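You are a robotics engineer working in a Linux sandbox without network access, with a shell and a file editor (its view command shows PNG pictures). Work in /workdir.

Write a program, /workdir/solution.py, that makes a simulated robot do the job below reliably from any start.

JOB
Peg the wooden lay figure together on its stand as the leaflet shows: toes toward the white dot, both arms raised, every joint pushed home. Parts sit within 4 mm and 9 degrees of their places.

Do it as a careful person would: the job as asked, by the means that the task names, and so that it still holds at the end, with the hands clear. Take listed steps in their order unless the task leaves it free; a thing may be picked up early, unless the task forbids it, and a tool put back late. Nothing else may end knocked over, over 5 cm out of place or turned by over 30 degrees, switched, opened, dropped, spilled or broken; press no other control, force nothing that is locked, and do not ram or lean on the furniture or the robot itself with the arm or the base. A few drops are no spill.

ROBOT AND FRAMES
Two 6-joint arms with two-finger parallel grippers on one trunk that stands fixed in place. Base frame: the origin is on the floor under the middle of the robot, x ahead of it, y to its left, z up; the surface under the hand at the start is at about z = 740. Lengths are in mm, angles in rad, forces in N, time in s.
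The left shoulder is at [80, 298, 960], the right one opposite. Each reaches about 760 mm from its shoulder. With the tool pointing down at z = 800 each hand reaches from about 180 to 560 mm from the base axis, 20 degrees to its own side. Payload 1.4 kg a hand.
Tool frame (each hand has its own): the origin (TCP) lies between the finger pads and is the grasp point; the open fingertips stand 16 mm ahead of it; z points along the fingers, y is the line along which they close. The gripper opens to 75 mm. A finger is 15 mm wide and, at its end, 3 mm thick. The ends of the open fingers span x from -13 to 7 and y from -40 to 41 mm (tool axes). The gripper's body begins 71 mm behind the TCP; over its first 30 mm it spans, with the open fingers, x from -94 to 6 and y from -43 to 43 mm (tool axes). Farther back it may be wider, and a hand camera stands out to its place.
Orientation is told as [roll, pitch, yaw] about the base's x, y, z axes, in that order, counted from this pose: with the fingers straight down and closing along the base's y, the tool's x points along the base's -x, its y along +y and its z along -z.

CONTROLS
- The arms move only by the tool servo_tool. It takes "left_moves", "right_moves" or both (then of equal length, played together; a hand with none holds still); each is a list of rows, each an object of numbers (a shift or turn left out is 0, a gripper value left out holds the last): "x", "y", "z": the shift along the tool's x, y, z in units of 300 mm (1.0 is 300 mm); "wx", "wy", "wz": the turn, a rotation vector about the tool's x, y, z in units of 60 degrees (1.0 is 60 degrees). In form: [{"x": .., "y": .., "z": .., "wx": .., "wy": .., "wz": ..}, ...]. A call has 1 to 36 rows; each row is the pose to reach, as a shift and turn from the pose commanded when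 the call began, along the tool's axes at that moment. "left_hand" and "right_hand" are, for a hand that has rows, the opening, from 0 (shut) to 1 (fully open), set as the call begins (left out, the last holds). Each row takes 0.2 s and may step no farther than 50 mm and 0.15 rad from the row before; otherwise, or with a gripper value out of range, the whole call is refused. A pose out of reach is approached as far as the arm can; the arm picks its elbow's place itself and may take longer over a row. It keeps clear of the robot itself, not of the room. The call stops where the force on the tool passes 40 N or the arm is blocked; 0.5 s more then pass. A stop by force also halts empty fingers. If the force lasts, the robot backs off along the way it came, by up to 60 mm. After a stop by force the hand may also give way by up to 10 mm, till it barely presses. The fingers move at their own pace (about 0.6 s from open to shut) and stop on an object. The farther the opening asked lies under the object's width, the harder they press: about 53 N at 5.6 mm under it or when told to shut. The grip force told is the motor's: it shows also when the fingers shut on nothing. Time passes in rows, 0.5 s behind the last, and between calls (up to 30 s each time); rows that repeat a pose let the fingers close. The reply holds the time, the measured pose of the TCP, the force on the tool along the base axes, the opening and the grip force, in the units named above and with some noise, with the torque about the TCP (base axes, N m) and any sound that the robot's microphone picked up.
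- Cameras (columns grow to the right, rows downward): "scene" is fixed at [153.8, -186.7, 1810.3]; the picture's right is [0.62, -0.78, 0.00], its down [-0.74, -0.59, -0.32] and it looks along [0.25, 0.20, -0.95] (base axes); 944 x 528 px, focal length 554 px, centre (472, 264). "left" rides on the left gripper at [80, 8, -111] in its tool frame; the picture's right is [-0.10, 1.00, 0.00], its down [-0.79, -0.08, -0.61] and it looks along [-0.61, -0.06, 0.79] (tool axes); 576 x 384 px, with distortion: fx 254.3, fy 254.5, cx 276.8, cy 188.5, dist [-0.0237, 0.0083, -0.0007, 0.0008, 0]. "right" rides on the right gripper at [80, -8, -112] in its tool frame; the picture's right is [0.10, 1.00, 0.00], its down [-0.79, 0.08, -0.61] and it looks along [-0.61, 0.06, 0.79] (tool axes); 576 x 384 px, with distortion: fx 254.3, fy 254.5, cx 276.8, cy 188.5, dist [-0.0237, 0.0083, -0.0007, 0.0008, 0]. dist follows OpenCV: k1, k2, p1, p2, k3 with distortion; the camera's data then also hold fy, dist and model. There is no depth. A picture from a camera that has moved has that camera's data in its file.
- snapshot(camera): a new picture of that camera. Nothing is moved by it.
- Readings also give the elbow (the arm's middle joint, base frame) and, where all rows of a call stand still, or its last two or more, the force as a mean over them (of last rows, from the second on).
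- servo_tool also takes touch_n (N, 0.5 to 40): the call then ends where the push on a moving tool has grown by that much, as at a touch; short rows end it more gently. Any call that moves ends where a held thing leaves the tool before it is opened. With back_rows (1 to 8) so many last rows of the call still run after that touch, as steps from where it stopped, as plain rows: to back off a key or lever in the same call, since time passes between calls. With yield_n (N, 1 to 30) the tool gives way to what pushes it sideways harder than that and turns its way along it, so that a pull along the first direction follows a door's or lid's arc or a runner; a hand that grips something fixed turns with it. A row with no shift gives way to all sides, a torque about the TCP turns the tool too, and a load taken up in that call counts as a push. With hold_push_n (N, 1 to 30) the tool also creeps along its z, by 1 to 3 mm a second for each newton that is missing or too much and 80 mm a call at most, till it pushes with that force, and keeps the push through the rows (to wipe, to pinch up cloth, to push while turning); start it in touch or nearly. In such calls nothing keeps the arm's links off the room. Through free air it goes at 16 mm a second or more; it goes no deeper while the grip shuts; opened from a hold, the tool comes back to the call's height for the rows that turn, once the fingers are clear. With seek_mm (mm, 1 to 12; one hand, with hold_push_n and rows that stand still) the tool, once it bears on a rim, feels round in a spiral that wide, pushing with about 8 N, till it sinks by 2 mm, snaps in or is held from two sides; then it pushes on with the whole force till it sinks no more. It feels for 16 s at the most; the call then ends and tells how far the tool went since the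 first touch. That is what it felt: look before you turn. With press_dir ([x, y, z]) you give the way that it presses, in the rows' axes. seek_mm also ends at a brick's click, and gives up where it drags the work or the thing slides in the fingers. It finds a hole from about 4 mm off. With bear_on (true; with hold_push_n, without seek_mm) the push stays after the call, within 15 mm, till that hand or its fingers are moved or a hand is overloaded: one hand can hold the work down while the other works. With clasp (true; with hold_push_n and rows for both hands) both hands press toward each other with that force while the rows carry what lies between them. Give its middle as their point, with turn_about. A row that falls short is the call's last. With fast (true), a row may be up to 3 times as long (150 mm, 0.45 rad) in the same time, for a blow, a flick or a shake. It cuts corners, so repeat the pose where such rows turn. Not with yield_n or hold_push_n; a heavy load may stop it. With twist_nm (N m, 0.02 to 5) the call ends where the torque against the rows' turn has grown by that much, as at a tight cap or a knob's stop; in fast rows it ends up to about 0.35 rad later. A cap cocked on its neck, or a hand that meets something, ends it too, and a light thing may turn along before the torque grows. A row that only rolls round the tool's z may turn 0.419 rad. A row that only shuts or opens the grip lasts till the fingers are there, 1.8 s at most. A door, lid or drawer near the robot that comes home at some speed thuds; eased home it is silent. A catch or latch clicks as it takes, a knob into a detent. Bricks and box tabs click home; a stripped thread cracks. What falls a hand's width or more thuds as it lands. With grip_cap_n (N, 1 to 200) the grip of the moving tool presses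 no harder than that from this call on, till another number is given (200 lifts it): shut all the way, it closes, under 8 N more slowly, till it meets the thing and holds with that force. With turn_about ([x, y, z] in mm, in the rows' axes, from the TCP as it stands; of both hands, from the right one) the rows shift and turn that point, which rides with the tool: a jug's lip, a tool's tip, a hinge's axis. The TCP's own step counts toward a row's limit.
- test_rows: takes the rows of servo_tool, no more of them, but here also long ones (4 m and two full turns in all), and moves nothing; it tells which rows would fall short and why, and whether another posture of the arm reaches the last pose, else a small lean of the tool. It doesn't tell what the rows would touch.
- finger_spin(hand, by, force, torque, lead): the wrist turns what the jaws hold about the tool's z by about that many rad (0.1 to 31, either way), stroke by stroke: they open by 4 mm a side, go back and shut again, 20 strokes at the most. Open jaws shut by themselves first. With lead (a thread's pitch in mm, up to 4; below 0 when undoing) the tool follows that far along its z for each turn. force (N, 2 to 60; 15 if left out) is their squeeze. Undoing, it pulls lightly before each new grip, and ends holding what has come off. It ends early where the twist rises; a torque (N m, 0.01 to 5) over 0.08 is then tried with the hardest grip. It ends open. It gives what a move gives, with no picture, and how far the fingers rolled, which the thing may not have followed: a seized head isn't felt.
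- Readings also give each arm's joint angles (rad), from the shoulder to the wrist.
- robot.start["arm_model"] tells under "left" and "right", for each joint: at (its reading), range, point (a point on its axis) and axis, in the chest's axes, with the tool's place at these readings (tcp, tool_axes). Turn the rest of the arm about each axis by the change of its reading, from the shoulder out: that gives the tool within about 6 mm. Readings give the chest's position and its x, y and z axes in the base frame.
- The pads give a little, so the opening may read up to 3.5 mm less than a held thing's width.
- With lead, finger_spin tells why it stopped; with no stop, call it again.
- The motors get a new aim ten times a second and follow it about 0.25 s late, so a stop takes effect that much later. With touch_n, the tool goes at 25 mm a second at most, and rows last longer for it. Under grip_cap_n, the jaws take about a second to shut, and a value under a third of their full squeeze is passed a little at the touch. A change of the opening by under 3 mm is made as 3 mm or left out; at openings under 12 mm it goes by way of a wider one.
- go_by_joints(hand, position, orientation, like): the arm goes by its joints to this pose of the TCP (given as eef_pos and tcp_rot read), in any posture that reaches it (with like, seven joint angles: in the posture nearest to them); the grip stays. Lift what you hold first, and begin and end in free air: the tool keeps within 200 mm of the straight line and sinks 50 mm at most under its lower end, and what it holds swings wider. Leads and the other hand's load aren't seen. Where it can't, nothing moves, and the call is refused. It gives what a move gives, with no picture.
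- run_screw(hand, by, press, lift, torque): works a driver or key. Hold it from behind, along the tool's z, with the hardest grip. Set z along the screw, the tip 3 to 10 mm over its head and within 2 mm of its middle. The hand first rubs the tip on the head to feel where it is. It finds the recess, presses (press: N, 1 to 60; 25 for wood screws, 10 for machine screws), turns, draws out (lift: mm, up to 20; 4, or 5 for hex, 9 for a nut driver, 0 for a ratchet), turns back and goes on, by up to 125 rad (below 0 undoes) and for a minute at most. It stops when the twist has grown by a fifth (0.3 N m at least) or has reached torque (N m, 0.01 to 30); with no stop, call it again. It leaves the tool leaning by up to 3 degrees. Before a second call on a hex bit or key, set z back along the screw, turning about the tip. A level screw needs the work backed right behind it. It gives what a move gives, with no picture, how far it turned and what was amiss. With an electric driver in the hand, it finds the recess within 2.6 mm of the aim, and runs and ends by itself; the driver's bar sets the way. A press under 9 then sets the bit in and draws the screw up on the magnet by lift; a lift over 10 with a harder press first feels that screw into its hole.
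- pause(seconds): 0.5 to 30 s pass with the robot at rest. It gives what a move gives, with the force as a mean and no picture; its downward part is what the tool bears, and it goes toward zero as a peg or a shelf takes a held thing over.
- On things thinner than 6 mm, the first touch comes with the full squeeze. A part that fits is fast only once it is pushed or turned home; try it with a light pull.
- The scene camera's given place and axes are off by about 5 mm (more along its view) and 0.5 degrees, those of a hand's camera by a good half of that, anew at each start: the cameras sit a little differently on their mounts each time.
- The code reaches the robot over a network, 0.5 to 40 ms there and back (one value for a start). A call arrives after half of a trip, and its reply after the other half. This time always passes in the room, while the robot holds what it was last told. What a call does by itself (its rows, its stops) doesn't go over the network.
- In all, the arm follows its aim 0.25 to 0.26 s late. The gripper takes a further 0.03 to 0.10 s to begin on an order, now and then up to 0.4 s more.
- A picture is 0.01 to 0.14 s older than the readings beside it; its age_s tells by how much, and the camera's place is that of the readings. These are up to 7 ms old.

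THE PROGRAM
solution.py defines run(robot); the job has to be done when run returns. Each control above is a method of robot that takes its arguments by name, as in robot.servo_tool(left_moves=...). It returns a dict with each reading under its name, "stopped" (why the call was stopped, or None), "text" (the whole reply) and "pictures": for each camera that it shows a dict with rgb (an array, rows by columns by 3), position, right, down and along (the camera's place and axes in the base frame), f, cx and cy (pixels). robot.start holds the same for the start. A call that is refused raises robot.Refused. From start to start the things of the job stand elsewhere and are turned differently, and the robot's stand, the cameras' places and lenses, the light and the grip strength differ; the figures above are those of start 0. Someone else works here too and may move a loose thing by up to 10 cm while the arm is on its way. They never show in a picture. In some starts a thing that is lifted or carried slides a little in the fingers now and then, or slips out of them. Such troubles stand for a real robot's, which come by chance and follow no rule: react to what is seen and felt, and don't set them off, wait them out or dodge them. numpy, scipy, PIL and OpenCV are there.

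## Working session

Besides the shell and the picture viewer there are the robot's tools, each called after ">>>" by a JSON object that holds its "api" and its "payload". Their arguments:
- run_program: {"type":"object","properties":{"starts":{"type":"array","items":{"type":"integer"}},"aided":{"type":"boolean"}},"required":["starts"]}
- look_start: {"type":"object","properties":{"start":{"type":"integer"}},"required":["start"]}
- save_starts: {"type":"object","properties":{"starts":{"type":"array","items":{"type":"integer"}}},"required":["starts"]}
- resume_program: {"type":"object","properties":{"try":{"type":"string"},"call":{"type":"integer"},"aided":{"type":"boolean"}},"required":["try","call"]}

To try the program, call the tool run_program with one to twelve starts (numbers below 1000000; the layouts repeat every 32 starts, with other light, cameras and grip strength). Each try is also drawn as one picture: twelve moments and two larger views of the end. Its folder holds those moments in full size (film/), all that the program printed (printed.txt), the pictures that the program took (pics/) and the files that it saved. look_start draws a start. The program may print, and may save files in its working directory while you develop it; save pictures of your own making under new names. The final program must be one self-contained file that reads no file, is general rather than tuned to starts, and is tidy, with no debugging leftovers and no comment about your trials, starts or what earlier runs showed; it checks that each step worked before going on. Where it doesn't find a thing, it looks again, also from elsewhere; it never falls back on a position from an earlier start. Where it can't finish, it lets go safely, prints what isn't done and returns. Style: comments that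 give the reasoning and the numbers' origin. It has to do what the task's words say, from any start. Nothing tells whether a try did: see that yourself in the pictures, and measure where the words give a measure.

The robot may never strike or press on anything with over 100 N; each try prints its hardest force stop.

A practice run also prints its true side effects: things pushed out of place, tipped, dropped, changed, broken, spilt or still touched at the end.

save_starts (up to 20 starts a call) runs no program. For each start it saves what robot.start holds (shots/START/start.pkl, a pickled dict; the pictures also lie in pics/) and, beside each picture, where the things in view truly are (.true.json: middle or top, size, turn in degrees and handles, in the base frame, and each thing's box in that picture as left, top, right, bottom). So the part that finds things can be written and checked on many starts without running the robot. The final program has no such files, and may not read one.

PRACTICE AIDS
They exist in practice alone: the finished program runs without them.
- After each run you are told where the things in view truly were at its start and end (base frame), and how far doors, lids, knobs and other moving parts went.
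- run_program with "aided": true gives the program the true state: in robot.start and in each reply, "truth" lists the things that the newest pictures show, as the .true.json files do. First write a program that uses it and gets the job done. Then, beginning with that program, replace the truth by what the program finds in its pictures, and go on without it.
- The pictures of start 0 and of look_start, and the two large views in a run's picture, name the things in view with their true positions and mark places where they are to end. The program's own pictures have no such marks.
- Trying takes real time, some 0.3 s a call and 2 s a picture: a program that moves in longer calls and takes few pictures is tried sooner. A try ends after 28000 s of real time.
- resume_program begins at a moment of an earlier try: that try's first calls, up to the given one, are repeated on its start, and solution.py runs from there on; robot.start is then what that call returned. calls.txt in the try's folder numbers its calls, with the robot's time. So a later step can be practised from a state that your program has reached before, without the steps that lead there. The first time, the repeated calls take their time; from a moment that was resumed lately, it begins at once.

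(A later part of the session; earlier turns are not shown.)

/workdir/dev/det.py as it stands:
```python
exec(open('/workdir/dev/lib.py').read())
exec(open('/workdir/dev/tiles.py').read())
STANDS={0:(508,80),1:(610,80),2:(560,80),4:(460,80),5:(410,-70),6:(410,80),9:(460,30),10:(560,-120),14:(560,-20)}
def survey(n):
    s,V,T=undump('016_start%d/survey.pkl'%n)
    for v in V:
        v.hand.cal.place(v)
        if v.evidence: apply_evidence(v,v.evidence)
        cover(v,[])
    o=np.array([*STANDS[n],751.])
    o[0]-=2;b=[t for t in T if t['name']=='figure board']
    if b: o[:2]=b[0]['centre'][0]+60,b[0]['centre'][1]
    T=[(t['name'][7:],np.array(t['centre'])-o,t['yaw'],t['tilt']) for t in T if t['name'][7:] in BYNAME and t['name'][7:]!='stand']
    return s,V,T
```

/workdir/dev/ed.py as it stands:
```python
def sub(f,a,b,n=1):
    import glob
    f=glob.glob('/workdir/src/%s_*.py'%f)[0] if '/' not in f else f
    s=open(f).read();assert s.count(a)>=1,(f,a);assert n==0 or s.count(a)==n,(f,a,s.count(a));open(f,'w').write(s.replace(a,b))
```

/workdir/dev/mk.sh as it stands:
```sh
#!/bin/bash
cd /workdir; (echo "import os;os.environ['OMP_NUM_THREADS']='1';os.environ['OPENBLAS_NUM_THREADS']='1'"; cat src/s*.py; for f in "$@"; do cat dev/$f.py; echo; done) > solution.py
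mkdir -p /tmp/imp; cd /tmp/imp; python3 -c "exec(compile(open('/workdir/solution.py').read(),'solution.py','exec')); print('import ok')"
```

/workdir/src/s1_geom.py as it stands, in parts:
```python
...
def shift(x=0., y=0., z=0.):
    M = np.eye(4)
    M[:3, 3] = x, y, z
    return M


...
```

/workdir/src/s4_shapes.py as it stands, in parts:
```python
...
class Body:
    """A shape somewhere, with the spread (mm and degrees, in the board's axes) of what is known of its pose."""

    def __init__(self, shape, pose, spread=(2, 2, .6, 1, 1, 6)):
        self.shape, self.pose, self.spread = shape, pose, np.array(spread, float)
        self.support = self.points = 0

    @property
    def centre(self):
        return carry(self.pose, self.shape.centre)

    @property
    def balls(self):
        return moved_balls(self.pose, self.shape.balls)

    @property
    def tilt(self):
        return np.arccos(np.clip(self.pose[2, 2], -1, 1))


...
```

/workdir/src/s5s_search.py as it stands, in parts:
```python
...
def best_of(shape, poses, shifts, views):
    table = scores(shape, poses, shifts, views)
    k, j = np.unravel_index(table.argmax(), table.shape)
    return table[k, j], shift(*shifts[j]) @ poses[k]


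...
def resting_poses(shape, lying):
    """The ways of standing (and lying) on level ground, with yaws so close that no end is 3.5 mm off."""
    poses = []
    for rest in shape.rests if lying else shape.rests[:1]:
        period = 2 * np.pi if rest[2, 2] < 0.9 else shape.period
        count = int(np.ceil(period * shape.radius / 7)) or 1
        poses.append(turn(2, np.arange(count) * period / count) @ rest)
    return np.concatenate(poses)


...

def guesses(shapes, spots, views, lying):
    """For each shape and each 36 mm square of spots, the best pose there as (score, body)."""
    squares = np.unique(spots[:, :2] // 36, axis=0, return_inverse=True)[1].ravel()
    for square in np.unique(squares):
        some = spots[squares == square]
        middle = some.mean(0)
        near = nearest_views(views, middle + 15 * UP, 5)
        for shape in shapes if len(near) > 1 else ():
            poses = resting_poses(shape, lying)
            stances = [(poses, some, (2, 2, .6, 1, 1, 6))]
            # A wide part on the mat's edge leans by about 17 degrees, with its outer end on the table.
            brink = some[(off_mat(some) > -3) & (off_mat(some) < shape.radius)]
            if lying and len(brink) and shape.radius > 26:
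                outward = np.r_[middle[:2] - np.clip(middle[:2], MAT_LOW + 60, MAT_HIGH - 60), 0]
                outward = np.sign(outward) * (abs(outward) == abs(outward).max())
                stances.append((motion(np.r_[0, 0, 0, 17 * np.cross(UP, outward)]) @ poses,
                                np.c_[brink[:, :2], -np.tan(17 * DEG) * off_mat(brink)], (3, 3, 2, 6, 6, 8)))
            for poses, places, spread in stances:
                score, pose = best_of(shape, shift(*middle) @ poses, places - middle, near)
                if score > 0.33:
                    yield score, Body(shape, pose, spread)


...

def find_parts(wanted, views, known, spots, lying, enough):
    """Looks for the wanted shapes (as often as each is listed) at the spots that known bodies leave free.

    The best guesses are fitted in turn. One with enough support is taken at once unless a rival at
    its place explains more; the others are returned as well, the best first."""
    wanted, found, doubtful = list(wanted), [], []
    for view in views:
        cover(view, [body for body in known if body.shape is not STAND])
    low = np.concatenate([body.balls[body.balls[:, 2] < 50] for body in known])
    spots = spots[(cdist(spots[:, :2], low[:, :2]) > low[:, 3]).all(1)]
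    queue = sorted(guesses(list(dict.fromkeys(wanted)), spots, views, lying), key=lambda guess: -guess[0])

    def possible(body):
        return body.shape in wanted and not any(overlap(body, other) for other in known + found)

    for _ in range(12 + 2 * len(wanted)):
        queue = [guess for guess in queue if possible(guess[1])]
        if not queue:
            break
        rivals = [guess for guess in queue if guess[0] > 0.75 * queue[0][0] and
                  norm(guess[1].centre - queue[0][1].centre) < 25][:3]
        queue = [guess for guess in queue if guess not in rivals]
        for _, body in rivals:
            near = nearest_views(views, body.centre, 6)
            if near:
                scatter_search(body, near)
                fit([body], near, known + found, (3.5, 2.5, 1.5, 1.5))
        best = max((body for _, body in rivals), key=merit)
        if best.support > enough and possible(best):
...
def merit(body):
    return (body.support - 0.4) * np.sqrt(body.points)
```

```bash
cd /workdir; cat dev/t7.py; python3 - <<'E'
exec(open('dev/ed.py').read())
sub('s5s','''    """The ways of standing (and lying) on level ground, with yaws so close that no end is 3.5 mm off."""
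    poses = []
    for rest in shape.rests if lying else shape.rests[:1]:''','''    """The ways of standing, or else of lying, on level ground, with yaws so close that no end is 3.5 mm off."""
    poses = []
    for rest in shape.rests[1:] if lying else shape.rests[:1]:''')
sub('s5s','''def guesses(shapes, spots, views, lying):
    """For each shape and each 36 mm square of spots, the best pose there as (score, body)."""
''','''def guesses(shapes, spots, views, fallen):
    """For each shape, stance and 36 mm square of spots, the best pose there as (score, body)."""
''')
sub('s5s','''        for shape in shapes if len(near) > 1 else ():
            poses = resting_poses(shape, lying)
            stances = [(poses, some, (2, 2, .6, 1, 1, 6))]
''','''        for shape, lying in itertools.product(shapes if len(near) > 1 else (), range(1 + fallen)):
            poses = resting_poses(shape, lying)
            stances = [(poses, some, (2, 2, .6, 1, 1, 6), 0.03 * lying)]
''')
sub('s5s',"if lying and len(brink)","if fallen and len(brink)")
sub('s5s',"""(3, 3, 2, 6, 6, 8)))
            for poses, places, spread in stances:
                score, pose = best_of(shape, shift(*middle) @ poses, places - middle, near)
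                if score > 0.33:
                    yield score, Body(shape, pose, spread)
""","""(3, 3, 2, 6, 6, 8), 0.03 * lying + 0.05))
            for poses, places, spread, doubt in stances:
                score, pose = best_of(shape, shift(*middle) @ poses, places - middle, near)
                if score > 0.33:
                    yield score - doubt, Body(shape, pose, spread, doubt)
""")
sub('s5s',"def find_parts(wanted, views, known, spots, lying, enough):","def find_parts(wanted, views, known, spots, fallen, enough):")
sub('s5s',"spots, views, lying), key","spots, views, fallen), key")
sub('s5s',"< 25][:3]","< 25][:3 + fallen]")
sub('s5s',"(body.support - 0.4)","(body.support - body.doubt - 0.4)")
sub('s4','''    """A shape somewhere, with the spread (mm and degrees, in the board's axes) of what is known of its pose."""

    def __init__(self, shape, pose, spread=(2, 2, .6, 1, 1, 6)):
        self.shape, self.pose, self.spread = shape, pose, np.array(spread, float)
''','''    """A shape somewhere, with the spread (mm and degrees, in the board's axes) of what is known of its pose.

    A rare stance has to fit the pictures better than a plain one, by its doubt."""

    def __init__(self, shape, pose, spread=(2, 2, .6, 1, 1, 6), doubt=0.):
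        self.shape, self.pose, self.spread, self.doubt = shape, pose, np.array(spread, float), doubt
''')
E
```

```text
exec(open('/workdir/dev/det.py').read())
for n in map(int,sys.argv[1:]):
    s,V,T=survey(n);t=time.time();L=find_leaflet(V);S=likely_spots(V);M,lo,hi=leaflet_box(L)
    S=S[(norm(S[:,:2])>86)&(box_distance(carry(M,S+[0,0,15]),lo,hi)>4)];t1=time.time()-t
    W=[x[0] for x in STEPS];F,D=find_parts(W,V,[s.stand],S,False,.72)
    for b in F: W.remove(b.shape)
    if W:
        G,D=find_parts(W,V,[s.stand]+F,S,True,.99);print('   second',[w.name for w in W],[(b.shape.name,b.centre.round().tolist(),round(b.tilt/DEG),round(float(b.support),2),b.points) for b in D[:4]])
        for b in D:
            if b.shape in W and not any(overlap(b,o) for o in F): F.append(b);W.remove(b.shape)
    pickle.dump(([(b.shape.name,b.pose,b.spread) for b in F],L),open('/workdir/dev/found%d.pkl'%n,'wb'))
    print(n,len(S),'%.1f %.1fs'%(t1,time.time()-t),L[:2,3],'yaw %.1f'%(np.arctan2(-L[0,1],L[1,1])/DEG),'found',len(F))
    off=np.median([min((x[1]-b.centre for x in T),key=norm) for b in F],0);out=[]
    for b in F:
        x=min(T,key=lambda x:norm(x[1]-off-b.centre));e=x[1]-off-b.centre;ya=np.arctan2(b.pose[1,0],b.pose[0,0])/DEG
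        ey=wrap(ya-x[2],b.shape.period/DEG) if b.shape.period and x[3]<30 else 0
        if x[0]!=b.shape.name and b.shape is HAND and b.support>.85: continue
        if x[0]!=b.shape.name or norm(e)>2 or abs(ey)>3 or abs(b.tilt/DEG-x[3])>3 or b.support<.7: out.append('%s%s s%.2f e%.1f y%.0f t%.0f/%d'%(b.shape.name[:5],'' if x[0]==b.shape.name else '(%s)'%x[0],b.support,norm(e),ey,b.tilt/DEG,x[3]))
    print('    ',off,'; '.join(out));print('     missed',[(x[0],x[1].tolist(),x[3]) for x in T if min(norm(x[1]-off-b.centre) for b in F)>6],flush=True)
```

```bash
cd /workdir; (python3 dev/t7.py 1 2 4 5 > /tmp/a.txt 2>&1 &  python3 dev/t7.py 6 9 10 14 > /tmp/b.txt 2>&1; wait); cat /tmp/a.txt /tmp/b.txt | cut -c1-330; bash dev/mk.sh rec state tiles aid cfg
```

```text
   second ['pelvis'] [('pelvis', [-234.0, 235.0, 20.0], 16, 0.87, 204), ('pelvis', [120.0, -334.0, 21.0], 6, 0.51, 182), ('pelvis', [-231.0, 224.0, 15.0], 83, 0.49, 206), ('pelvis', [-251.0, 250.0, 7.0], 94, 0.41, 150)]
1 18012 1.2 19.4s [ 127.5 -219. ] yaw -0.5 found 17
     [-0.03 -0.08  0.41] hand s0.94 e0.8 y3 t3/0; waist s0.88 e0.5 y-9 t0/0
     missed []
   second ['waist ball', 'torso', 'arm', 'hand'] [('hand', [-106.0, 402.0, -4.0], 100, 0.84, 147), ('arm', [137.0, 120.0, 3.0], 0, 0.69, 298), ('arm', [137.0, 120.0, 3.0], 2, 0.65, 301), ('torso', [152.0, 331.0, 8.0], 84, 0.68, 232)]
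2 15519 1.1 32.4s [ 129. -253.] yaw 1.5 found 17
     [ 0.01 -0.08  0.46] hand s0.84 e1.8 y0 t100/97; arm s0.69 e0.7 y-1 t0/0; torso s0.68 e0.4 y0 t84/85; waist s0.63 e0.5 y36 t2/0
     missed []
   second ['hand'] [('hand', [134.0, 306.0, -4.0], 96, 0.65, 183), ('hand', [-36.0, 393.0, -4.0], 96, 0.52, 126), ('hand', [113.0, -193.0, -3.0], 94, 0.45, 217), ('hand', [72.0, 392.0, -4.0], 96, 0.43, 152)]
4 13356 1.0 14.0s [ 132. -228.] yaw -1.5 found 17
     [-0.01 -0.02  0.29] waist s0.96 e0.5 y-11 t1/0; hand s0.65 e1.8 y0 t96/97
     missed []
   second ['torso'] [('torso', [157.0, 309.0, 9.0], 85, 0.71, 392), ('torso', [143.0, 314.0, 11.0], 85, 0.41, 436), ('torso', [150.0, 320.0, 11.0], 108, 0.38, 366), ('torso', [120.0, -359.0, 32.0], 24, 0.33, 432)]
5 14342 1.1 14.7s [ 121.5 -224. ] yaw -0.0 found 17
     [-0.06 -0.09  0.49] torso s0.71 e2.5 y0 t85/85
     missed []
   second ['thigh'] [('thigh', [143.0, 114.0, 1.0], 88, 0.86, 330), ('thigh', [142.0, 114.0, 1.0], 87, 0.85, 331), ('thigh', [-232.0, -260.0, 3.0], 83, 0.48, 217), ('thigh', [-232.0, 252.0, 2.0], 86, 0.5, 124)]
6 14190 1.3 18.4s [ 126. -221.] yaw -2.0 found 17
     [ 0.01 -0.03  0.17] 
     missed []
   second ['pelvis'] [('pelvis', [-233.0, -211.0, 20.0], 16, 0.89, 215), ('pelvis', [-233.0, -211.0, 20.0], 16, 0.88, 215), ('pelvis', [-226.0, -220.0, 13.0], 77, 0.49, 207), ('pelvis', [-248.0, -226.0, 7.0], 89, 0.39, 191)]
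9 15052 1.1 14.8s [ 111. -250.] yaw -0.5 found 17
     [ 0.08 -0.09  0.72] 
     missed []
   second ['pelvis'] [('pelvis', [-240.0, 106.0, 18.0], 20, 0.77, 468), ('pelvis', [74.0, 391.0, 14.0], 1, 0.26, 29), ('pelvis', [-246.0, 103.0, 7.0], 94, 0.38, 464), ('pelvis', [114.0, 308.0, 23.0], 23, 0.35, 142)]
10 16284 1.0 17.2s [ 135. -300.] yaw 3.0 found 17
     [-0.   -0.12  0.44] hand s0.91 e0.3 y1 t3/0
     missed []
   second ['thigh'] [('thigh', [140.0, 224.0, 1.0], 89, 0.7, 287), ('thigh', [142.0, 223.0, 1.0], 93, 0.67, 276), ('thigh', [-119.0, 391.0, 2.0], 87, 0.39, 305), ('thigh', [-42.0, 392.0, 2.0], 87, 0.39, 296)]
14 15851 1.1 16.5s [ 129. -188.] yaw -1.0 found 17
     [-0.04 -0.1   0.47] waist s0.91 e0.3 y-4 t2/0; hand s0.77 e2.1 y1 t1/0; thigh s0.70 e1.7 y0 t89/86
     missed []
import ok
```

>>> {"api": "run_program", "payload": {"starts": [0,1,2,9,13,5], "aided": true}}

```text
start 0: the program ran to its end; ended at 1411 s after 965 calls; force stops 0; side effects: none; picture: runs/019_start0/film.png
truly, at the start (base frame, mm): figure foot middle [470.0, 405.0, 767.0], turned -90.0 degrees; figure foot middle [410.0, 1.0, 767.0], turned 33.0 degrees; figure shin middle [635.0, 268.0, 777.0], turned 5.0 degrees; figure shin middle [350.0, 65.0, 788.0], turned -87.0 degrees; figure thigh middle [551.0, 342.0, 790.0], turned -38.0 degrees; figure thigh middle [331.0, -84.0, 790.0], turned 55.0 degrees; figure pelvis middle [301.0, 221.0, 775.0], turned 165.0 degrees; figure waist ball middle [500.0, -91.0, 768.0], turned -3.0 degrees; figure torso middle [339.0, 443.0, 786.0], turned -79.0 degrees; figure neck middle [575.0, 279.0, 765.0], turned -2.0 degrees; figure head middle [504.0, -266.0, 773.0], turned 149.0 degrees; figure arm middle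 [376.0, 272.0, 766.0], turned -177.0 degrees; figure arm middle [390.0, -234.0, 766.0], turned -118.0 degrees; figure forearm middle [396.0, 351.0, 779.0], turned -102.0 degrees; figure forearm middle [506.0, -161.0, 779.0], turned -2.0 degrees; figure hand middle [568.0, 407.0, 769.0], turned 62.0 degrees
truly, at the end (base frame, mm): figure foot middle [494.0, 61.0, 787.0], turned -90.0 degrees; figure foot middle [494.0, 99.0, 787.0], turned -90.0 degrees; figure shin middle [508.0, 100.0, 829.0], turned -66.0 degrees; figure shin middle [508.0, 61.0, 829.0], turned -32.0 degrees; figure thigh middle [508.0, 100.0, 893.0], turned -82.0 degrees; figure thigh middle [508.0, 61.0, 893.0], turned 65.0 degrees; figure pelvis middle [508.0, 80.0, 944.0], turned 89.0 degrees; figure waist ball middle [508.0, 80.0, 973.0], turned 87.0 degrees; figure torso middle [508.0, 81.0, 1013.0], turned -96.0 degrees; figure neck middle [508.0, 81.0, 1050.0], turned -9.0 degrees; figure head middle [508.0, 81.0, 1075.0], turned 168.0 degrees; figure arm middle [513.0, 139.0, 1032.0], turned 84.0 degrees; figure arm middle [619.0, -183.0, 752.0], turned 94.0 degrees; figure forearm middle [396.0, 351.0, 779.0], turned -102.0 degrees; figure forearm middle [506.0, -161.0, 779.0], turned -2.0 degrees; figure hand middle [568.0, 407.0, 769.0], turned 62.0 degrees
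Setback: the left arm stopped in row 4 (left hand): the held thing left the tool; the commanded pose is now the measured one.
Setback: the torso has left the left hand.
Setback: the right arm does not reach.
Setback: the arm does not show in its place.
Setback: no grasp gets the arm to its place.
Setback: no grasp gets the arm to its place.
Setback: no grasp gets the arm to its place.
Setback: no grasp gets the arm to its place.
Setback: no grasp gets the arm to its place.
Setback: no grasp gets the arm to its place.
Setback: no grasp gets the arm to its place.
Setback: no grasp gets the arm to its place.
Not done, or not seen to be home: foot, foot, shin, shin, thigh, arm, forearm, forearm, hand, hand.

start 1: the program ran to its end; ended at 2373 s after 1656 calls; force stops 0; side effects: lf arm1 on the floor; picture: runs/019_start1/film.png
truly, at the start (base frame, mm): figure foot middle [694.0, 266.0, 767.0], turned -72.0 degrees; figure foot middle [458.0, -35.0, 767.0], turned -84.0 degrees; figure shin middle [568.0, 459.0, 788.0], turned -128.0 degrees; figure shin middle [517.0, 85.0, 788.0], turned -21.0 degrees; figure thigh middle [470.0, 431.0, 790.0], turned -22.0 degrees; figure thigh middle [683.0, -223.0, 790.0], turned -95.0 degrees; figure pelvis middle [374.0, 315.0, 772.0], turned 176.0 degrees; figure waist ball middle [409.0, 37.0, 768.0], turned 69.0 degrees; figure torso middle [668.0, 425.0, 786.0], turned -14.0 degrees; figure neck middle [496.0, 336.0, 765.0], turned 146.0 degrees; figure head middle [491.0, -111.0, 773.0], turned 34.0 degrees; figure arm middle [544.0, 260.0, 766.0], turned 46.0 degrees; figure arm middle [461.0, -240.0, 766.0], turned 79.0 degrees; figure forearm middle [674.0, 180.0, 779.0], turned 29.0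 degrees; figure forearm middle [585.0, -166.0, 779.0], turned -63.0 degrees; figure hand middle [568.0, 178.0, 769.0], turned 129.0 degrees
truly, at the end (base frame, mm): figure foot middle [594.0, 61.0, 787.0], turned -90.0 degrees; figure foot middle [594.0, 99.0, 787.0], turned -90.0 degrees; figure shin middle [608.0, 99.0, 829.0], turned -161.0 degrees; figure shin middle [608.0, 61.0, 829.0], turned 62.0 degrees; figure thigh middle [608.0, 100.0, 893.0], turned -94.0 degrees; figure thigh middle [608.0, 61.0, 893.0], turned -81.0 degrees; figure pelvis middle [608.0, 80.0, 944.0], turned 90.0 degrees; figure waist ball middle [608.0, 80.0, 973.0], turned 0.0 degrees; figure torso middle [608.0, 80.0, 1013.0], turned -90.0 degrees; figure neck middle [608.0, 81.0, 1050.0], turned 99.0 degrees; figure head middle [608.0, 81.0, 1075.0], turned 13.0 degrees; figure arm middle [544.0, 260.0, 766.0], turned 46.0 degrees; figure forearm middle [674.0, 180.0, 779.0], turned 29.0 degrees; figure forearm middle [585.0, -166.0, 779.0], turned -63.0 degrees; figure hand middle [568.0, 178.0, 769.0], turned 129.0 degrees; figure hand middle [546.0, -184.0, 769.0], turned 143.0 degrees
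Setback: the waist ball does not find its peg.
Setback: the left arm does not reach.
Setback: the waist ball does not find its peg.
Setback: the waist ball does not find its peg.
Setback: the fingers closed to 5.0 mm on the torso, not to 38.
Setback: the fingers closed to 4.3 mm on the torso, not to 38.
Setback: the arm has left the left hand.
Setback: not to be found: arm.
Setback: not to be found: arm.
Setback: not to be found: arm.
Setback: not to be found: arm.
Setback: not to be found: arm.
Setback: not to be found: arm.
Setback: not to be found: arm.
Setback: not to be found: arm.
Not done, or not seen to be home: arm, arm, forearm, forearm, hand, hand.

start 2: the program ran to its end; ended at 585 s after 408 calls; force stops 0; side effects: none; picture: runs/019_start2/film.png
truly, at the start (base frame, mm): figure foot middle [567.0, 299.0, 767.0], turned 173.0 degrees; figure foot middle [558.0, -162.0, 767.0], turned -21.0 degrees; figure shin middle [529.0, 416.0, 788.0], turned 13.0 degrees; figure shin middle [380.0, -52.0, 788.0], turned -83.0 degrees; figure thigh middle [671.0, 367.0, 779.0], turned -156.0 degrees; figure thigh middle [503.0, -291.0, 790.0], turned 129.0 degrees; figure pelvis middle [340.0, -114.0, 775.0], turned -24.0 degrees; figure waist ball middle [678.0, 88.0, 757.0], turned 91.0 degrees; figure torso middle [710.0, 411.0, 759.0], turned 84.0 degrees; figure neck middle [685.0, 260.0, 754.0], turned -147.0 degrees; figure head middle [463.0, 34.0, 773.0], turned -176.0 degrees; figure arm middle [695.0, 200.0, 755.0], turned 135.0 degrees; figure arm middle [496.0, -103.0, 766.0], turned 10.0 degrees; figure forearm middle [483.0, 192.0, 779.0], turned -48.0 degrees; figure forearm middle [392.0, -205.0, 779.0], turned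 -97.0 degrees; figure hand middle [452.0, 482.0, 746.0], turned 1.0 degrees
truly, at the end (base frame, mm): figure foot middle [544.0, 61.0, 787.0], turned -90.0 degrees; figure foot middle [544.0, 99.0, 787.0], turned -90.0 degrees; figure shin middle [558.0, 99.0, 829.0], turned 1.0 degrees; figure shin middle [558.0, 61.0, 829.0], turned 31.0 degrees; figure thigh middle [558.0, 99.0, 893.0], turned 101.0 degrees; figure thigh middle [558.0, 60.0, 893.0], turned 151.0 degrees; figure pelvis middle [558.0, 80.0, 944.0], turned 89.0 degrees; figure waist ball middle [558.0, 80.0, 973.0], turned 92.0 degrees; figure torso middle [761.0, 429.0, 759.0], turned 63.0 degrees; figure neck middle [685.0, 260.0, 754.0], turned -147.0 degrees; figure head middle [463.0, 34.0, 773.0], turned -176.0 degrees; figure arm middle [695.0, 200.0, 755.0], turned 135.0 degrees; figure arm middle [496.0, -103.0, 766.0], turned 10.0 degrees; figure forearm middle [483.0, 192.0, 779.0], turned -49.0 degrees; figure forearm middle [392.0, -205.0, 779.0], turned -97.0 degrees; figure hand middle [435.0, -42.0, 769.0], turned -47.0 degrees
Setback: the fingers closed to 0.0 mm on the torso, not to 68.
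Setback: the fingers closed to 0.0 mm on the torso, not to 68.
crash

start 9: the program ran to its end; ended at 819 s after 613 calls; force stops 0; side effects: none; picture: runs/019_start9/film.png
truly, at the start (base frame, mm): figure foot middle [492.0, 223.0, 767.0], turned -110.0 degrees; figure foot middle [387.0, -105.0, 767.0], turned 37.0 degrees; figure shin middle [587.0, 118.0, 777.0], turned -55.0 degrees; figure shin middle [548.0, 30.0, 788.0], turned -84.0 degrees; figure thigh middle [427.0, 400.0, 790.0], turned -64.0 degrees; figure thigh middle [286.0, -313.0, 790.0], turned -19.0 degrees; figure pelvis middle [225.0, -182.0, 772.0], turned 16.0 degrees; figure waist ball middle [279.0, -27.0, 768.0], turned 116.0 degrees; figure torso middle [521.0, 373.0, 786.0], turned -75.0 degrees; figure neck middle [602.0, 264.0, 754.0], turned -98.0 degrees; figure head middle [420.0, -302.0, 773.0], turned 165.0 degrees; figure arm middle [346.0, 378.0, 766.0], turned -166.0 degrees; figure arm middle [324.0, -140.0, 766.0], turned -109.0 degrees; figure forearm middle [474.0, 138.0, 779.0], turned -135.0 degrees; figure forearm middle [338.0, 27.0, 779.0], turned 114.0 degrees; figure hand middle [501.0, 300.0, 769.0], turned 87.0 degrees
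truly, at the end (base frame, mm): figure foot middle [444.0, 11.0, 787.0], turned -90.0 degrees; figure foot middle [444.0, 49.0, 787.0], turned -90.0 degrees; figure shin middle [458.0, 49.0, 829.0], turned -80.0 degrees; figure shin middle [458.0, 11.0, 829.0], turned -62.0 degrees; figure thigh middle [458.0, 49.0, 893.0], turned -119.0 degrees; figure thigh middle [458.0, 11.0, 893.0], turned -1.0 degrees; figure pelvis middle [458.0, 30.0, 944.0], turned 88.0 degrees; figure waist ball middle [458.0, 30.0, 973.0], turned 87.0 degrees; figure torso middle [459.0, 31.0, 1013.0], turned -94.0 degrees; figure neck middle [459.0, 31.0, 1050.0], turned -92.0 degrees; figure head middle [459.0, 31.0, 1075.0], turned -20.0 degrees; figure arm middle [462.0, 89.0, 1032.0], turned 86.0 degrees; figure arm middle [455.0, -28.0, 1032.0], turned -94.0 degrees; figure forearm middle [464.0, 116.0, 1062.0], turned -60.0 degrees; figure forearm middle [453.0, -55.0, 1062.0], turned 111.0 degrees; figure hand middle [464.0, 117.0, 1096.0], turned 88.0 degrees
Not done, or not seen to be home: foot.

start 13: the program ran to its end; ended at 1279 s after 871 calls; force stops 0; side effects: none; picture: runs/019_start13/film.png
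truly, at the start (base frame, mm): figure foot middle [576.0, 150.0, 767.0], turned -103.0 degrees; figure foot middle [503.0, -332.0, 767.0], turned -45.0 degrees; figure shin middle [530.0, 204.0, 788.0], turned 150.0 degrees; figure shin middle [557.0, -153.0, 788.0], turned -139.0 degrees; figure thigh middle [394.0, 272.0, 790.0], turned -142.0 degrees; figure thigh middle [511.0, -108.0, 790.0], turned -169.0 degrees; figure pelvis middle [298.0, -194.0, 775.0], turned 1.0 degrees; figure waist ball middle [436.0, -254.0, 768.0], turned -170.0 degrees; figure torso middle [316.0, 323.0, 786.0], turned 5.0 degrees; figure neck middle [451.0, 330.0, 765.0], turned -53.0 degrees; figure head middle [332.0, -140.0, 773.0], turned 27.0 degrees; figure arm middle [643.0, 300.0, 755.0], turned -36.0 degrees; figure arm middle [427.0, -99.0, 766.0], turned -131.0 degrees; figure forearm middle [642.0, 154.0, 768.0], turned 28.0 degrees; figure forearm middle [451.0, -299.0, 779.0], turned -87.0 degrees; figure hand middle [653.0, 236.0, 758.0], turned 33.0 degrees
truly, at the end (base frame, mm): figure foot middle [494.0, 49.0, 787.0], turned -91.0 degrees; figure foot middle [494.0, 11.0, 787.0], turned -90.0 degrees; figure shin middle [508.0, 49.0, 829.0], turned 11.0 degrees; figure shin middle [508.0, 11.0, 829.0], turned -66.0 degrees; figure thigh middle [508.0, 11.0, 893.0], turned -132.0 degrees; figure thigh middle [508.0, 49.0, 893.0], turned 149.0 degrees; figure pelvis middle [508.0, 30.0, 944.0], turned 90.0 degrees; figure waist ball middle [508.0, 30.0, 973.0], turned -89.0 degrees; figure torso middle [507.0, 30.0, 1013.0], turned -89.0 degrees; figure neck middle [507.0, 30.0, 1050.0], turned -57.0 degrees; figure head middle [507.0, 30.0, 1075.0],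 turned 120.0 degrees; figure arm middle [506.0, 88.0, 1032.0], turned 91.0 degrees; figure arm middle [509.0, -29.0, 1032.0], turned -89.0 degrees; figure forearm middle [506.0, 115.0, 1062.0], turned 39.0 degrees; figure forearm middle [509.0, -56.0, 1062.0], turned -97.0 degrees; figure hand middle [505.0, 116.0, 1096.0], turned 87.0 degrees
Setback: the fingers closed to 14.4 mm on the foot, not to 6.
Setback: the left arm stopped in row 4 (left hand): the held thing left the tool; the commanded pose is now the measured one.
Setback: the forearm does not show in its place.
Setback: the fingers closed to 11.1 mm on the hand, not to 19.
Setback: the fingers closed to 9.0 mm on the hand, not to 19.
Not done, or not seen to be home: foot.

start 5: the program ran to its end; ended at 54 s after 46 calls; force stops 0; side effects: none; picture: runs/019_start5/film.png
truly, at the start (base frame, mm): figure foot middle [300.0, 50.0, 767.0], turned -104.0 degrees; figure foot middle [226.0, -250.0, 767.0], turned -164.0 degrees; figure shin middle [318.0, 116.0, 788.0], turned -105.0 degrees; figure shin middle [329.0, -419.0, 788.0], turned -174.0 degrees; figure thigh middle [427.0, 249.0, 790.0], turned 70.0 degrees; figure thigh middle [426.0, -401.0, 790.0], turned -104.0 degrees; figure pelvis middle [207.0, -109.0, 775.0], turned 84.0 degrees; figure waist ball middle [389.0, -188.0, 768.0], turned 5.0 degrees; figure torso middle [567.0, 239.0, 759.0], turned -91.0 degrees; figure neck middle [414.0, 124.0, 765.0], turned -163.0 degrees; figure head middle [461.0, -225.0, 773.0], turned 113.0 degrees; figure arm middle [341.0, 194.0, 766.0], turned -34.0 degrees; figure arm middle [269.0, -395.0, 766.0], turned -105.0 degrees; figure forearm middle [525.0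, 1.0, 768.0], turned -99.0 degrees; figure forearm middle [310.0, -124.0, 779.0], turned 127.0 degrees; figure hand middle [534.0, 57.0, 758.0], turned 73.0 degrees
truly, at the end (base frame, mm): figure foot middle [300.0, 50.0, 767.0], turned -104.0 degrees; figure foot middle [226.0, -250.0, 767.0], turned -164.0 degrees; figure shin middle [318.0, 116.0, 788.0], turned -105.0 degrees; figure shin middle [329.0, -419.0, 788.0], turned -174.0 degrees; figure thigh middle [427.0, 249.0, 790.0], turned 70.0 degrees; figure thigh middle [426.0, -401.0, 790.0], turned -104.0 degrees; figure pelvis middle [207.0, -109.0, 775.0], turned 84.0 degrees; figure waist ball middle [389.0, -188.0, 768.0], turned 5.0 degrees; figure torso middle [567.0, 239.0, 759.0], turned -91.0 degrees; figure neck middle [414.0, 124.0, 765.0], turned -163.0 degrees; figure head middle [461.0, -225.0, 773.0], turned 113.0 degrees; figure arm middle [341.0, 194.0, 766.0], turned -34.0 degrees; figure arm middle [269.0, -395.0, 766.0], turned -105.0 degrees; figure forearm middle [525.0, 1.0, 768.0], turned -99.0 degrees; figure forearm middle [310.0, -124.0, 779.0], turned 127.0 degrees; figure hand middle [534.0, 57.0, 758.0], turned 73.0 degrees
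Not done, or not seen to be home: foot, foot, shin, shin, thigh, thigh, pelvis, waist ball, torso, neck, head, arm, arm, forearm, forearm, hand, hand.
```

```bash
cd /workdir; python3 dev/sum.py -q 019_start5 019_start2 019_start9 019_start13 | cut -c1-330; tail -12 runs/019_start5/out.txt | cut -c1-200;  grep -A14 Traceback runs/019_start2/out.txt | tail -8 | cut -c1-200
```

```text
== 019_start5
TROUBLE giving up the right arm out of reach
END 0 call 46 t 54 cpu 3 MB 179
== 019_start2
STOCK 23 views; wanted 17 lost [] found 17 thig(112 287 t1 s0.75) hand(-106 402 t97 s0.91) arm(137 119 t1 s0.72) wais(117 7 t2 s0.70) tors(151 331 t86 s0.72) call 70 t 133
110 footR p60 w6 =4.3 [2.2 0 -1.1 -0.1 -2.1 -2.3] 0.92 S0: -0.2,-3.1,11 -0.5,2.6,14 3.9,-1.4,11 0.6,2.0,14 2.3,-1.1,11 1.6,1.9,9 -0.0,-0.3,7 0.3,0.4,6 | -0.1,0.3,-1.4
181 shinR p60 w21 =19.7 [0.2 -0.6 0.6 -0.5 0 -0.2] 0.81 S2: 1.4,-0.4,16 1.5,0.1,15 2.7,-1.2,13 2.3,0.3,16 0.9,1.4,18 0.1,2.2,12 1.0,-0.0,15 -0.0,-0.3,8 | -0.0,-0.2,0.1
225 thighR p60 w26 =24.2 [-0.6 0.3 0.1 1.1 0.2 -0] 0.93 S4: 0.8,-1.7,12 1.6,-1.4,13 2.1,-1.5,13 0.6,0.3,18 2.1,1.6,12 1.0,0.6,14 0.2,1.0,17 0.3,-0.8,16 0.1,0.3,8 | 0.1,-0.1,0.6
352 torsoL p138 w68
TROUBLE the fingers closed to 0.0 mm on the torso, not to 68 call 360 t 504 [93 332 65] [-12 -98 247]
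AUDIT call 375 t 531 unseated [] loose 8
STOCK 2 views; wanted ['torso'] lost [] found 1 tors(176 338 t87 s0.78) call 385 t 546
385 torsoL p138 w68
TROUBLE the fingers closed to 0.0 mm on the torso, not to 68 call 393 t 556 [122 320 65] [-25 -127 138]
AUDIT call 408 t 585 unseated [] loose 8
Traceback (most recent call last):
IndexError: index 0 is out of bounds for axis 0 with size 0
END 8 call 408 t 585 cpu 98 MB 406
== 019_start9
STOCK 24 views; wanted 17 lost [] found 17 pelv(-233 -211 t17 s0.88) call 55 t 89
84 footL p52 w6 =4.5 [-2 0.7 1.4 0.6 2.7 0.9] 0.88 S1: -2.2,0.9,13 0.2,-0.0,12 -1.6,-0.4,11 -0.1,0.3,9 -0.6,0.1,7 -0.1,-0.2,7 | -0.1,-0.2,-0.5
121 shinL p52 w19 =17.8 [0 2.1 -1 -0.1 -0.3 0.1] 0.89 S3: 0.4,0.4,17 -1.3,-0.5,15 -0.2,-0.0,9 0.2,-1.0,16 -1.1,1.1,16 -1.2,-1.8,15 -1.1,0.5,16 -0.2,-0.0,10 -2.0,0.7,16 2nd -2.0,0.6,15 -0.7,0.5,17 -0.1,0.0,8 | 0.4,-0.1,0.3
AUDIT call 609 t 815 unseated [] loose 0 0:[0.3 0.4 -1 -0 0.4 2.2] s0.00 1:[-0 -0.4 -1 -0.8 -0.4 1.4] s0.62
END verdict [6.4 4] ['torso8 [1 1 0] y-4 t0', 'arm11 [-3 0 -1] y-4 t1', 'arm12 [4 1 -1] y-4 t1', 'forearm13 [-5 0 -1] y0 t1', 'forearm14 [6 1 -1] y0 t1', 'hand15 [-5 0 -1] y-4 t1', 'hand16 [6 2 -1] y-2 t1']
END 17 call 613 t 819 cpu 102 MB 429
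== 019_start13
STOCK 24 views; wanted 17 lost [] found 17 foot(69 120 t1 s0.74) arm(136 269 t2 s0.69) call 53 t 92
53 footR p60 w6 =4.5 [0.1 -0.3 0.8 -0.1 0.1 -1.1] 0.93 S0: 1.9,-1.1,12 -1.0,-1.2,14 1.3,-1.6,12 1.1,-1.6,13 0.9,-1.4,13 0.1,-0.4,6 | 0.2,0.3,-1.8
88 footL p52 w6
TROUBLE the fingers closed to 14.4 mm on the foot, not to 6 call 96 t 154 [71 147 82] [-37 -28 105]
AUDIT call 107 t 180 unseated [] loose 15
STOCK 4 views; wanted ['foot'] lost [] found 1 foot(67 119 t2 s0.73) call 115 t 189
246 pelviL p45 w67 =65.7 [-0.3 1.9 -0.3 3.8 0.7 3.1] 0.78 S6: 0.1,-4.0,19 -0.0,-2.2,21 -1.5,-2.7,20 0.4,-1.6,22 -0.5,-1.7,21 4.8,0.4,18 0.1,2.9,18 1.4,1.2,18 -0.1,-1.0,20 0.8,-0.6,12 | 0.3,0.1,-0.2
319 torsoL p45 w38
TROUBLE the left arm stopped in row 4 (left hand): the held thing left the tool; the commanded pose is now the measured one call 326 t 461 [-194 290 93] [-14 -27 277]
LAY
AUDIT call 345 t 502 unseated [] loose 8
STOCK 4 views; wanted ['torso'] lost [] found 1 tors(-179 16 t85 s0.89) call 363 t 543
363 torsoL p90 w6 =4.8 [0.8 0.1 0 -0.8 -0.8 3.4] 0.81 S8: -3.1,-0.3,12 -1.3,-0.9,11 -1.7,-1.3,14 0.5,-1.3,14 0.5,-1.1,15 0.2,-0.5,6 | -0.2,-0.0,0.4
453 armR p52 w22 =20.7 [3 -0.8 -2.3 -0.1 -0.8 1.4] 0.85 S11: 1.2,1.6,15 1.0,1.6,14 1.4,0.7,16 0.9,1.6,19 1.1,-0.5,15 -0.1,-0.2,6 | -0.2,0.3,-0.1
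489 armL p30 w22 =20.4 [0.9 0.5 -0.9 1.1 0.2 1.7] 0.79 hand over =4.5 6.0 [-0.1 -0.1 -0.8 -0.7 0.1 0.1] 0.97 S12: -0.5,-3.3,15 -1.0,-3.7,15 -1.6,-3.9,15 -1.8,-3.2,15 -0.4,-2.0,15 -0.7,-1.4,15 -0.4,0.4,12 -1.0,-0.7,6 | -0.1,0.3,-0.5
546 foreaR p52 w14 =12.3 [1.6 -3 -4.6 -3 2 0.4] 0.92 S13: 1.6,-2.9,12 1.0,-2.7,12 1.3,-0.9,11 1.7,-0.7,11 -0.0,-1.9,14 -0.3,-1.2,6 | 0.6,-2.0,0.2
TROUBLE the forearm does not show in its place call 581 t 807 [-78 21 304] [-33 -87 381]
AUDIT call 603 t 859 unseated [13] loose 3 0:[0.4 0.2 -1.2 -0.6 0.4 -0.3] s0.00 1:[0.4 -0.1 -0.5 0.3 -0.5 -1.8] s0.00 2:[-0.1 0.1 0.6 0.9 -0.4 0] s0.00 3:[0 0.3 -0.1 -0.2 0.3 0] s0.00 4:[0 0.2 -0.4 -0.6 0 0.1] s0.00 5:[-0.3 0.1 -0.6 -0.3 0.3 0.6] s0.00 6:[0.8 
STOCK 4 views; wanted ['forearm'] lost [] found 1 fore(-192 -27 t94 s0.94) call 622 t 912
648 foreaR p90 w17 =15.9 [3.7 -0.3 3.3 -1.7 -3.4 0.4] 0.77 S13: 0.1,-2.1,16 0.8,-1.7,14 1.9,0.3,16 1.2,1.0,14 -0.1,-0.2,16 0.5,0.4,5 | 0.0,0.2,-0.1
700 handL p52 w21 =20.7 [0.2 -0.3 -0.2 1.2 -0.4 -1.8] 0.83 S16: 2.4,-1.0,15 -1.5,1.2,16 -0.9,-0.3,16 -1.3,-0.1,18 -0.4,0.4,16 -0.2,0.9,8 | -0.1,0.2,0.0
735 handR p52 w19
TROUBLE the fingers closed to 11.1 mm on the hand, not to 19 call 743 t 1058 [-35 82 395] [-65 -221 81]
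AUDIT call 758 t 1088 unseated [] loose 0 0:[0.4 0.3 -1.2 -0.6 0.4 -0.3] s0.58 1:[0.3 -0.2 -0.5 0.3 -0.5 -1.8] s0.00
STOCK 4 views; wanted ['hand'] lost [] found 1 hand(-47 -205 t1 s0.95) call 768 t 1114
783 handR p52 w19
TROUBLE the fingers closed to 9.0 mm on the hand, not to 19 call 791 t 1148 [-259 362 253] [-105 129 76]
AUDIT call 805 t 1175 unseated [] loose 0 0:[0.4 0.3 -1.2 -0.8 0.4 -0.2] s0.00 1:[0.5 -0.2 -0.5 0.2 -0.6 -1.7] s0.64
STOCK 4 views; wanted ['hand'] lost [] found 1 hand(-100 137 t1 s0.94) call 816 t 1206
816 handR p52 w19 =18.3 [-2.9 4.3 0.7 -0.2 -0.8 -0] 0.89 S15: 0.5,-0.6,16 0.4,-2.9,10 1.4,-2.6,15 -0.6,1.8,20 -0.2,-0.3,15 0.5,-0.6,7 | 0.3,-0.2,0.1
AUDIT call 866 t 1270 unseated [] loose 0 0:[0.4 0.2 -1.1 -0.8 0.5 -0.1] s0.64 1:[0.4 -0.3 -0.5 0.2 -0.5 -1.7] s0.00
END verdict [171 3] ['hand15 [-3 171 -1] y-3 t1', 'hand16 [-3 1 -1] y-3 t1']
END 17 call 871 t 1279 cpu 159 MB 425
TROUBLE giving up the right arm out of reach
END 0 call 46 t 54 cpu 3 MB 179
  File "solution.py", line 2573, in advance
    s.n=s.robot.n;s.view=None;dump(s,'call%04d.pkl'%s.n);Job.advance(s)
                                                         ~~~~~~~~~~~^^^
  File "solution.py", line 2379, in advance
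    self.search()
    ~~~~~~~~~~~^^
  File "solution.py", line 1980, in search
    self.take_stock(self.inspect(np.r_[place[:2], 10], 4, (300, 340), (45, 60, 75)))
```

```bash
cd /workdir; python3 dev/sum.py -q 019_start0 019_start1 | cut -c1-400 | awk '!/^STOCK.*found 0/ || n++<2' | head -48
```

```text
== 019_start0
STOCK 22 views; wanted 17 lost [] found 17 call 43 t 50
87 footR p52 w6 =4.5 [-0.7 0.4 1 -0 0.3 3] 0.74 S0: 1.3,-1.7,12 2nd 1.2,-2.0,12 1.8,-0.5,12 2.0,-1.3,14 0.7,2.1,14 0.7,-1.8,12 -1.3,-0.2,9 -0.9,0.2,9 -2.2,0.7,7 | -1.0,0.4,-0.7
132 shinR p60 w21 =19.9 [-6.8 -2.1 -0.3 -3.6 10.9 0.4] 0.66 S2: 0.1,-1.7,14 -0.6,-0.5,13 0.3,0.6,18 0.1,3.3,12 0.4,0.8,16 -0.2,4.2,12 1.1,-1.0,14 2nd 0.9,-0.4,14 0.9,0.2,4 | -0.1,-0.2,0.4
266 pelviR p52 w67 =65.7 [-0.4 0.7 0.1 0.9 0.2 1.1] 0.84 S6: 1.5,-0.6,20 1.1,-1.5,18 -0.5,-2.0,22 0.2,-2.1,21 0.6,-2.0,20 -0.4,-0.3,13 | -0.4,0.7,-0.2
334 torsoL p52 w38
TROUBLE the left arm stopped in row 4 (left hand): the held thing left the tool; the commanded pose is now the measured one call 341 t 451 [-173 369 91] [-13 -26 279]
LAY
AUDIT call 360 t 494 unseated [] loose 8
STOCK 4 views; wanted ['torso'] lost [] found 1 tors(-188 34 t85 s0.87) call 378 t 534
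378 torsoL p82 w6
TROUBLE the torso has left the left hand call 386 t 550 [-157 15 65] [-245 -461 243]
AUDIT call 401 t 578 unseated [] loose 8 0:[0.2 -0.7 -1.3 -1.2 0 -1.5] s0.83
STOCK 4 views; wanted ['torso'] lost [] found 1 tors(-180 33 t85 s0.94) call 418 t 615
465 headR p52 w33 =31.2 [-1.1 1 2.9 3.9 -0.7 0.7] 0.84 S10: 5.1,9.9,12 2.9,5.6,16 4.1,2.9,13 -0.2,3.3,25 0.4,-0.5,11 4.1,3.6,4 | 0.2,-0.2,-0.5
501 armL p52 w22 =20.7 [2.6 0.4 -0.7 -0.1 -0.4 -0.8] 0.86 S12: 0.2,-0.6,15 2nd 0.2,-0.9,15 0.6,-1.7,20 0.1,-0.9,14 0.3,0.3,16 -0.6,0.3,8 | -0.2,-0.1,-0.6
537 armR p52 w22 =20.4 [1.8 3.1 3.7 -1.1 -0.4 -7.7] 0.89 S11: -1.4,6.0,16 2nd -1.6,4.6,16 9.8,4.5,13 4.0,5.4,15 6.1,6.3,15 6.4,4.9,19 4.0,3.8,14 1.5,2.9,13 2nd 1.1,0.8,14 6.9,3.6,15 6.1,2.1,15 5.5,6.1,17 4.7,3.7,15 3.6,2.7,15 0.8,4.1,15 2nd 0.5,4.3,16 5.4,4.1,15 8.4,4.0,15 5.3,4.5,16 5.0,4.1,17 2.3,3.6,15 1.9,3.6,15 2nd 2.2,2.7,15 6.4,5.0,16 5.4,4.4,16 5.4,4.5,15 5.1,2.8,16 3.4,3.1,15 1.1,2.6,15 2
TROUBLE the right arm does not reach call 671 t 878 [-99 -23 293] [5 -44 298]
LAY
STOCK 4 views; wanted ['arm'] lost [] found 1 arm(-204 -31 t2 s0.86) call 686 t 917
686 armL p0 w22 =20.4 [2 -2.8 4.4 -8 0.3 0.6] 0.79 hand over =17.4 20.8 [-1.3 -1.4 10.7 2.8 3.7 1.4] 0.39 S11: 5.3,6.8,15 2nd 3.2,7.1,14 3.4,7.5,15 2.5,5.7,18 3.6,2.5,20 4.2,3.7,17 0.8,3.4,15 3.4,1.8,17 2nd 3.1,1.5,17 4.1,1.5,18 4.5,5.8,17 4.9,4.8,17 4.5,2.8,18 -2.9,2.8,14 4.1,1.5,18 2nd 4.4,1.2,18 4.7,2.7,17 4.2,3.7,17 4.7,3.1,17 4.3,4.2,16 -1.1,6.1,13 3.1,3.0,16 2nd 3.3,2.6,17 4.1,3.8,19 5.3,4.0
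TROUBLE the arm does not show in its place call 805 t 1038 [-57 -42 312] [-1 -131 315]
AUDIT call 825 t 1078 unseated [11] loose 4 0:[-0 -0.7 -1.6 -0.9 0.2 -1.4] s0.00 1:[-0.3 -0.1 -1 -0.3 0 -0.5] s0.00 2:[-0.1 0.2 0.7 1.2 -0.1 -0] s0.00 3:[-0.1 -0.2 -0.2 0.1 -0.2 0] s0.00 4:[-0 0.1 -0.3 -0.1 0.2 -0.1] s0.00 5:[0.1 0.3 -0.2 -0.1 -0.2 0.3] s0.55 
STOCK 4 views; wanted ['arm'] lost [] found 1 arm(109 -263 t15 s0.66) call 841 t 1116
841 armR p68 w6 not taken [-0.5 0.5 0.4 1.1 0.2 1.8] 0.44 111
STOCK 4 views; wanted ['arm'] lost [] found 1 arm(115 -262 t112 s0.84) call 858 t 1153
TROUBLE no grasp gets the arm to its place call 858 t 1153 [-253 311 250] [64 -264 139]
STOCK 4 views; wanted ['arm'] lost [] found 1 arm(116 -262 t114 s0.73) call 872 t 1184
TROUBLE no grasp gets the arm to its place call 872 t 1184 [13 -184 122] [72 -361 147]
STOCK 4 views; wanted ['arm'] lost [] found 1 arm(117 -264 t113 s0.73) call 888 t 1223
TROUBLE no grasp gets the arm to its place call 888 t 1223 [10 -184 121] [71 -358 146]
STOCK 4 views; wanted ['arm'] lost [] found 1 arm(112 -263 t133 s0.89) call 903 t 1258
TROUBLE no grasp gets the arm to its place call 903 t 1258 [9 -184 122] [60 -390 118]
STOCK 4 views; wanted ['arm'] lost [] found 1 arm(114 -262 t115 s0.85) call 918 t 1296
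TROUBLE no grasp gets the arm to its place call 918 t 1296 [-254 311 249] [74 -362 146]
STOCK 4 views; wanted ['arm'] lost [] found 1 arm(112 -263 t135 s0.89) call 932 t 1326
TROUBLE no grasp gets the arm to its place call 932 t 1326 [-254 311 249] [75 -363 146]
STOCK 4 views; wanted ['arm'] lost [] found 1 arm(112 -262 t136 s0.89) call 947 t 1359
TROUBLE no grasp gets the arm to its place call 947 t 1359 [10 -184 122] [69 -358 146]
STOCK 4 views; wanted ['arm'] lost [] found 1 arm(112 -262 t124 s0.87) call 963 t 1398
TROUBLE no grasp gets the arm to its place call 963 t 1398 [10 -184 122] [70 -358 146]
END 12 call 965 t 1411 cpu 222 MB 441
== 019_start1
STOCK 23 views; wanted 17 lost [] found 17 foot(86 185 t1 s0.78) pelv(-234 235 t16 s0.88) call 52 t 87
52 footL p52 w6 =4.7 [-0.9 -0.3 1.2 -0.3 0.3 -0.8] 0.91 S1: 0.1,-2.1,11 -2.4,-0.9,12 -2.0,-1.7,12 -1.2,-1.6,12 -2.1,-0.6,14 -2.0,2.3,10 0.0,3.0,11 0.0,2.3,11 0.3,-2.5,11 -2.0,-1.8,10 -1.8,-1.9,11 -1.3,-1.8,13 -3.0,-1.9,10 -2.4,-0.8,10 0.1,0.1,5 | 0.1,-0.0,-1.6
298 waistL p52 w31 =28.8 [-0.8 0.7 0.1 -2.3 -0.7 -1.4] 0.71 S7: -0.2,-1.2,14 0.0,-0.0,10 -1.4,-0.5,14 -1.4,0.2,17 -0.5,-2.1,16 -1.8,-1.6,15 -1.0,-1.3,16 0.1,0.0,10 -1.5,0.1,17 2nd -2.1,0.4,18 -0.8,-1.1,15 -0.1,-0.3,10 -1.7,-0.7,12 -0.9,-1.2,15 -1.2,-0.8,15 -1.1,-0.8,15 -0.7,2.8,9 -1.5,0.5,16 2nd -1.4,2.1,18 -1.9,-1.4,14 -0.8,-1.4,16 -1.5,-0.6,15 -0.5,-1.5,16 -0.2,-0.2,10 -2.0,-1.1,14 -0.8,-0.1,18 
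TROUBLE the waist ball does not find its peg call 398 t 480 [-3 7 246] [-15 -93 235]
 S7: -1.9,-1.5,16 -1.1,-0.8,15 -1.7,0.8,12 -1.0,-1.3,14 -1.0,-1.0,15 -0.5,-0.7,10 -2.0,-0.3,14 2nd -2.2,0.0,14 -3.0,0.7,15 -0.7,-0.9,16 -0.3,-0.1,9 -1.1,0.1,20 0.1,-1.7,12
```

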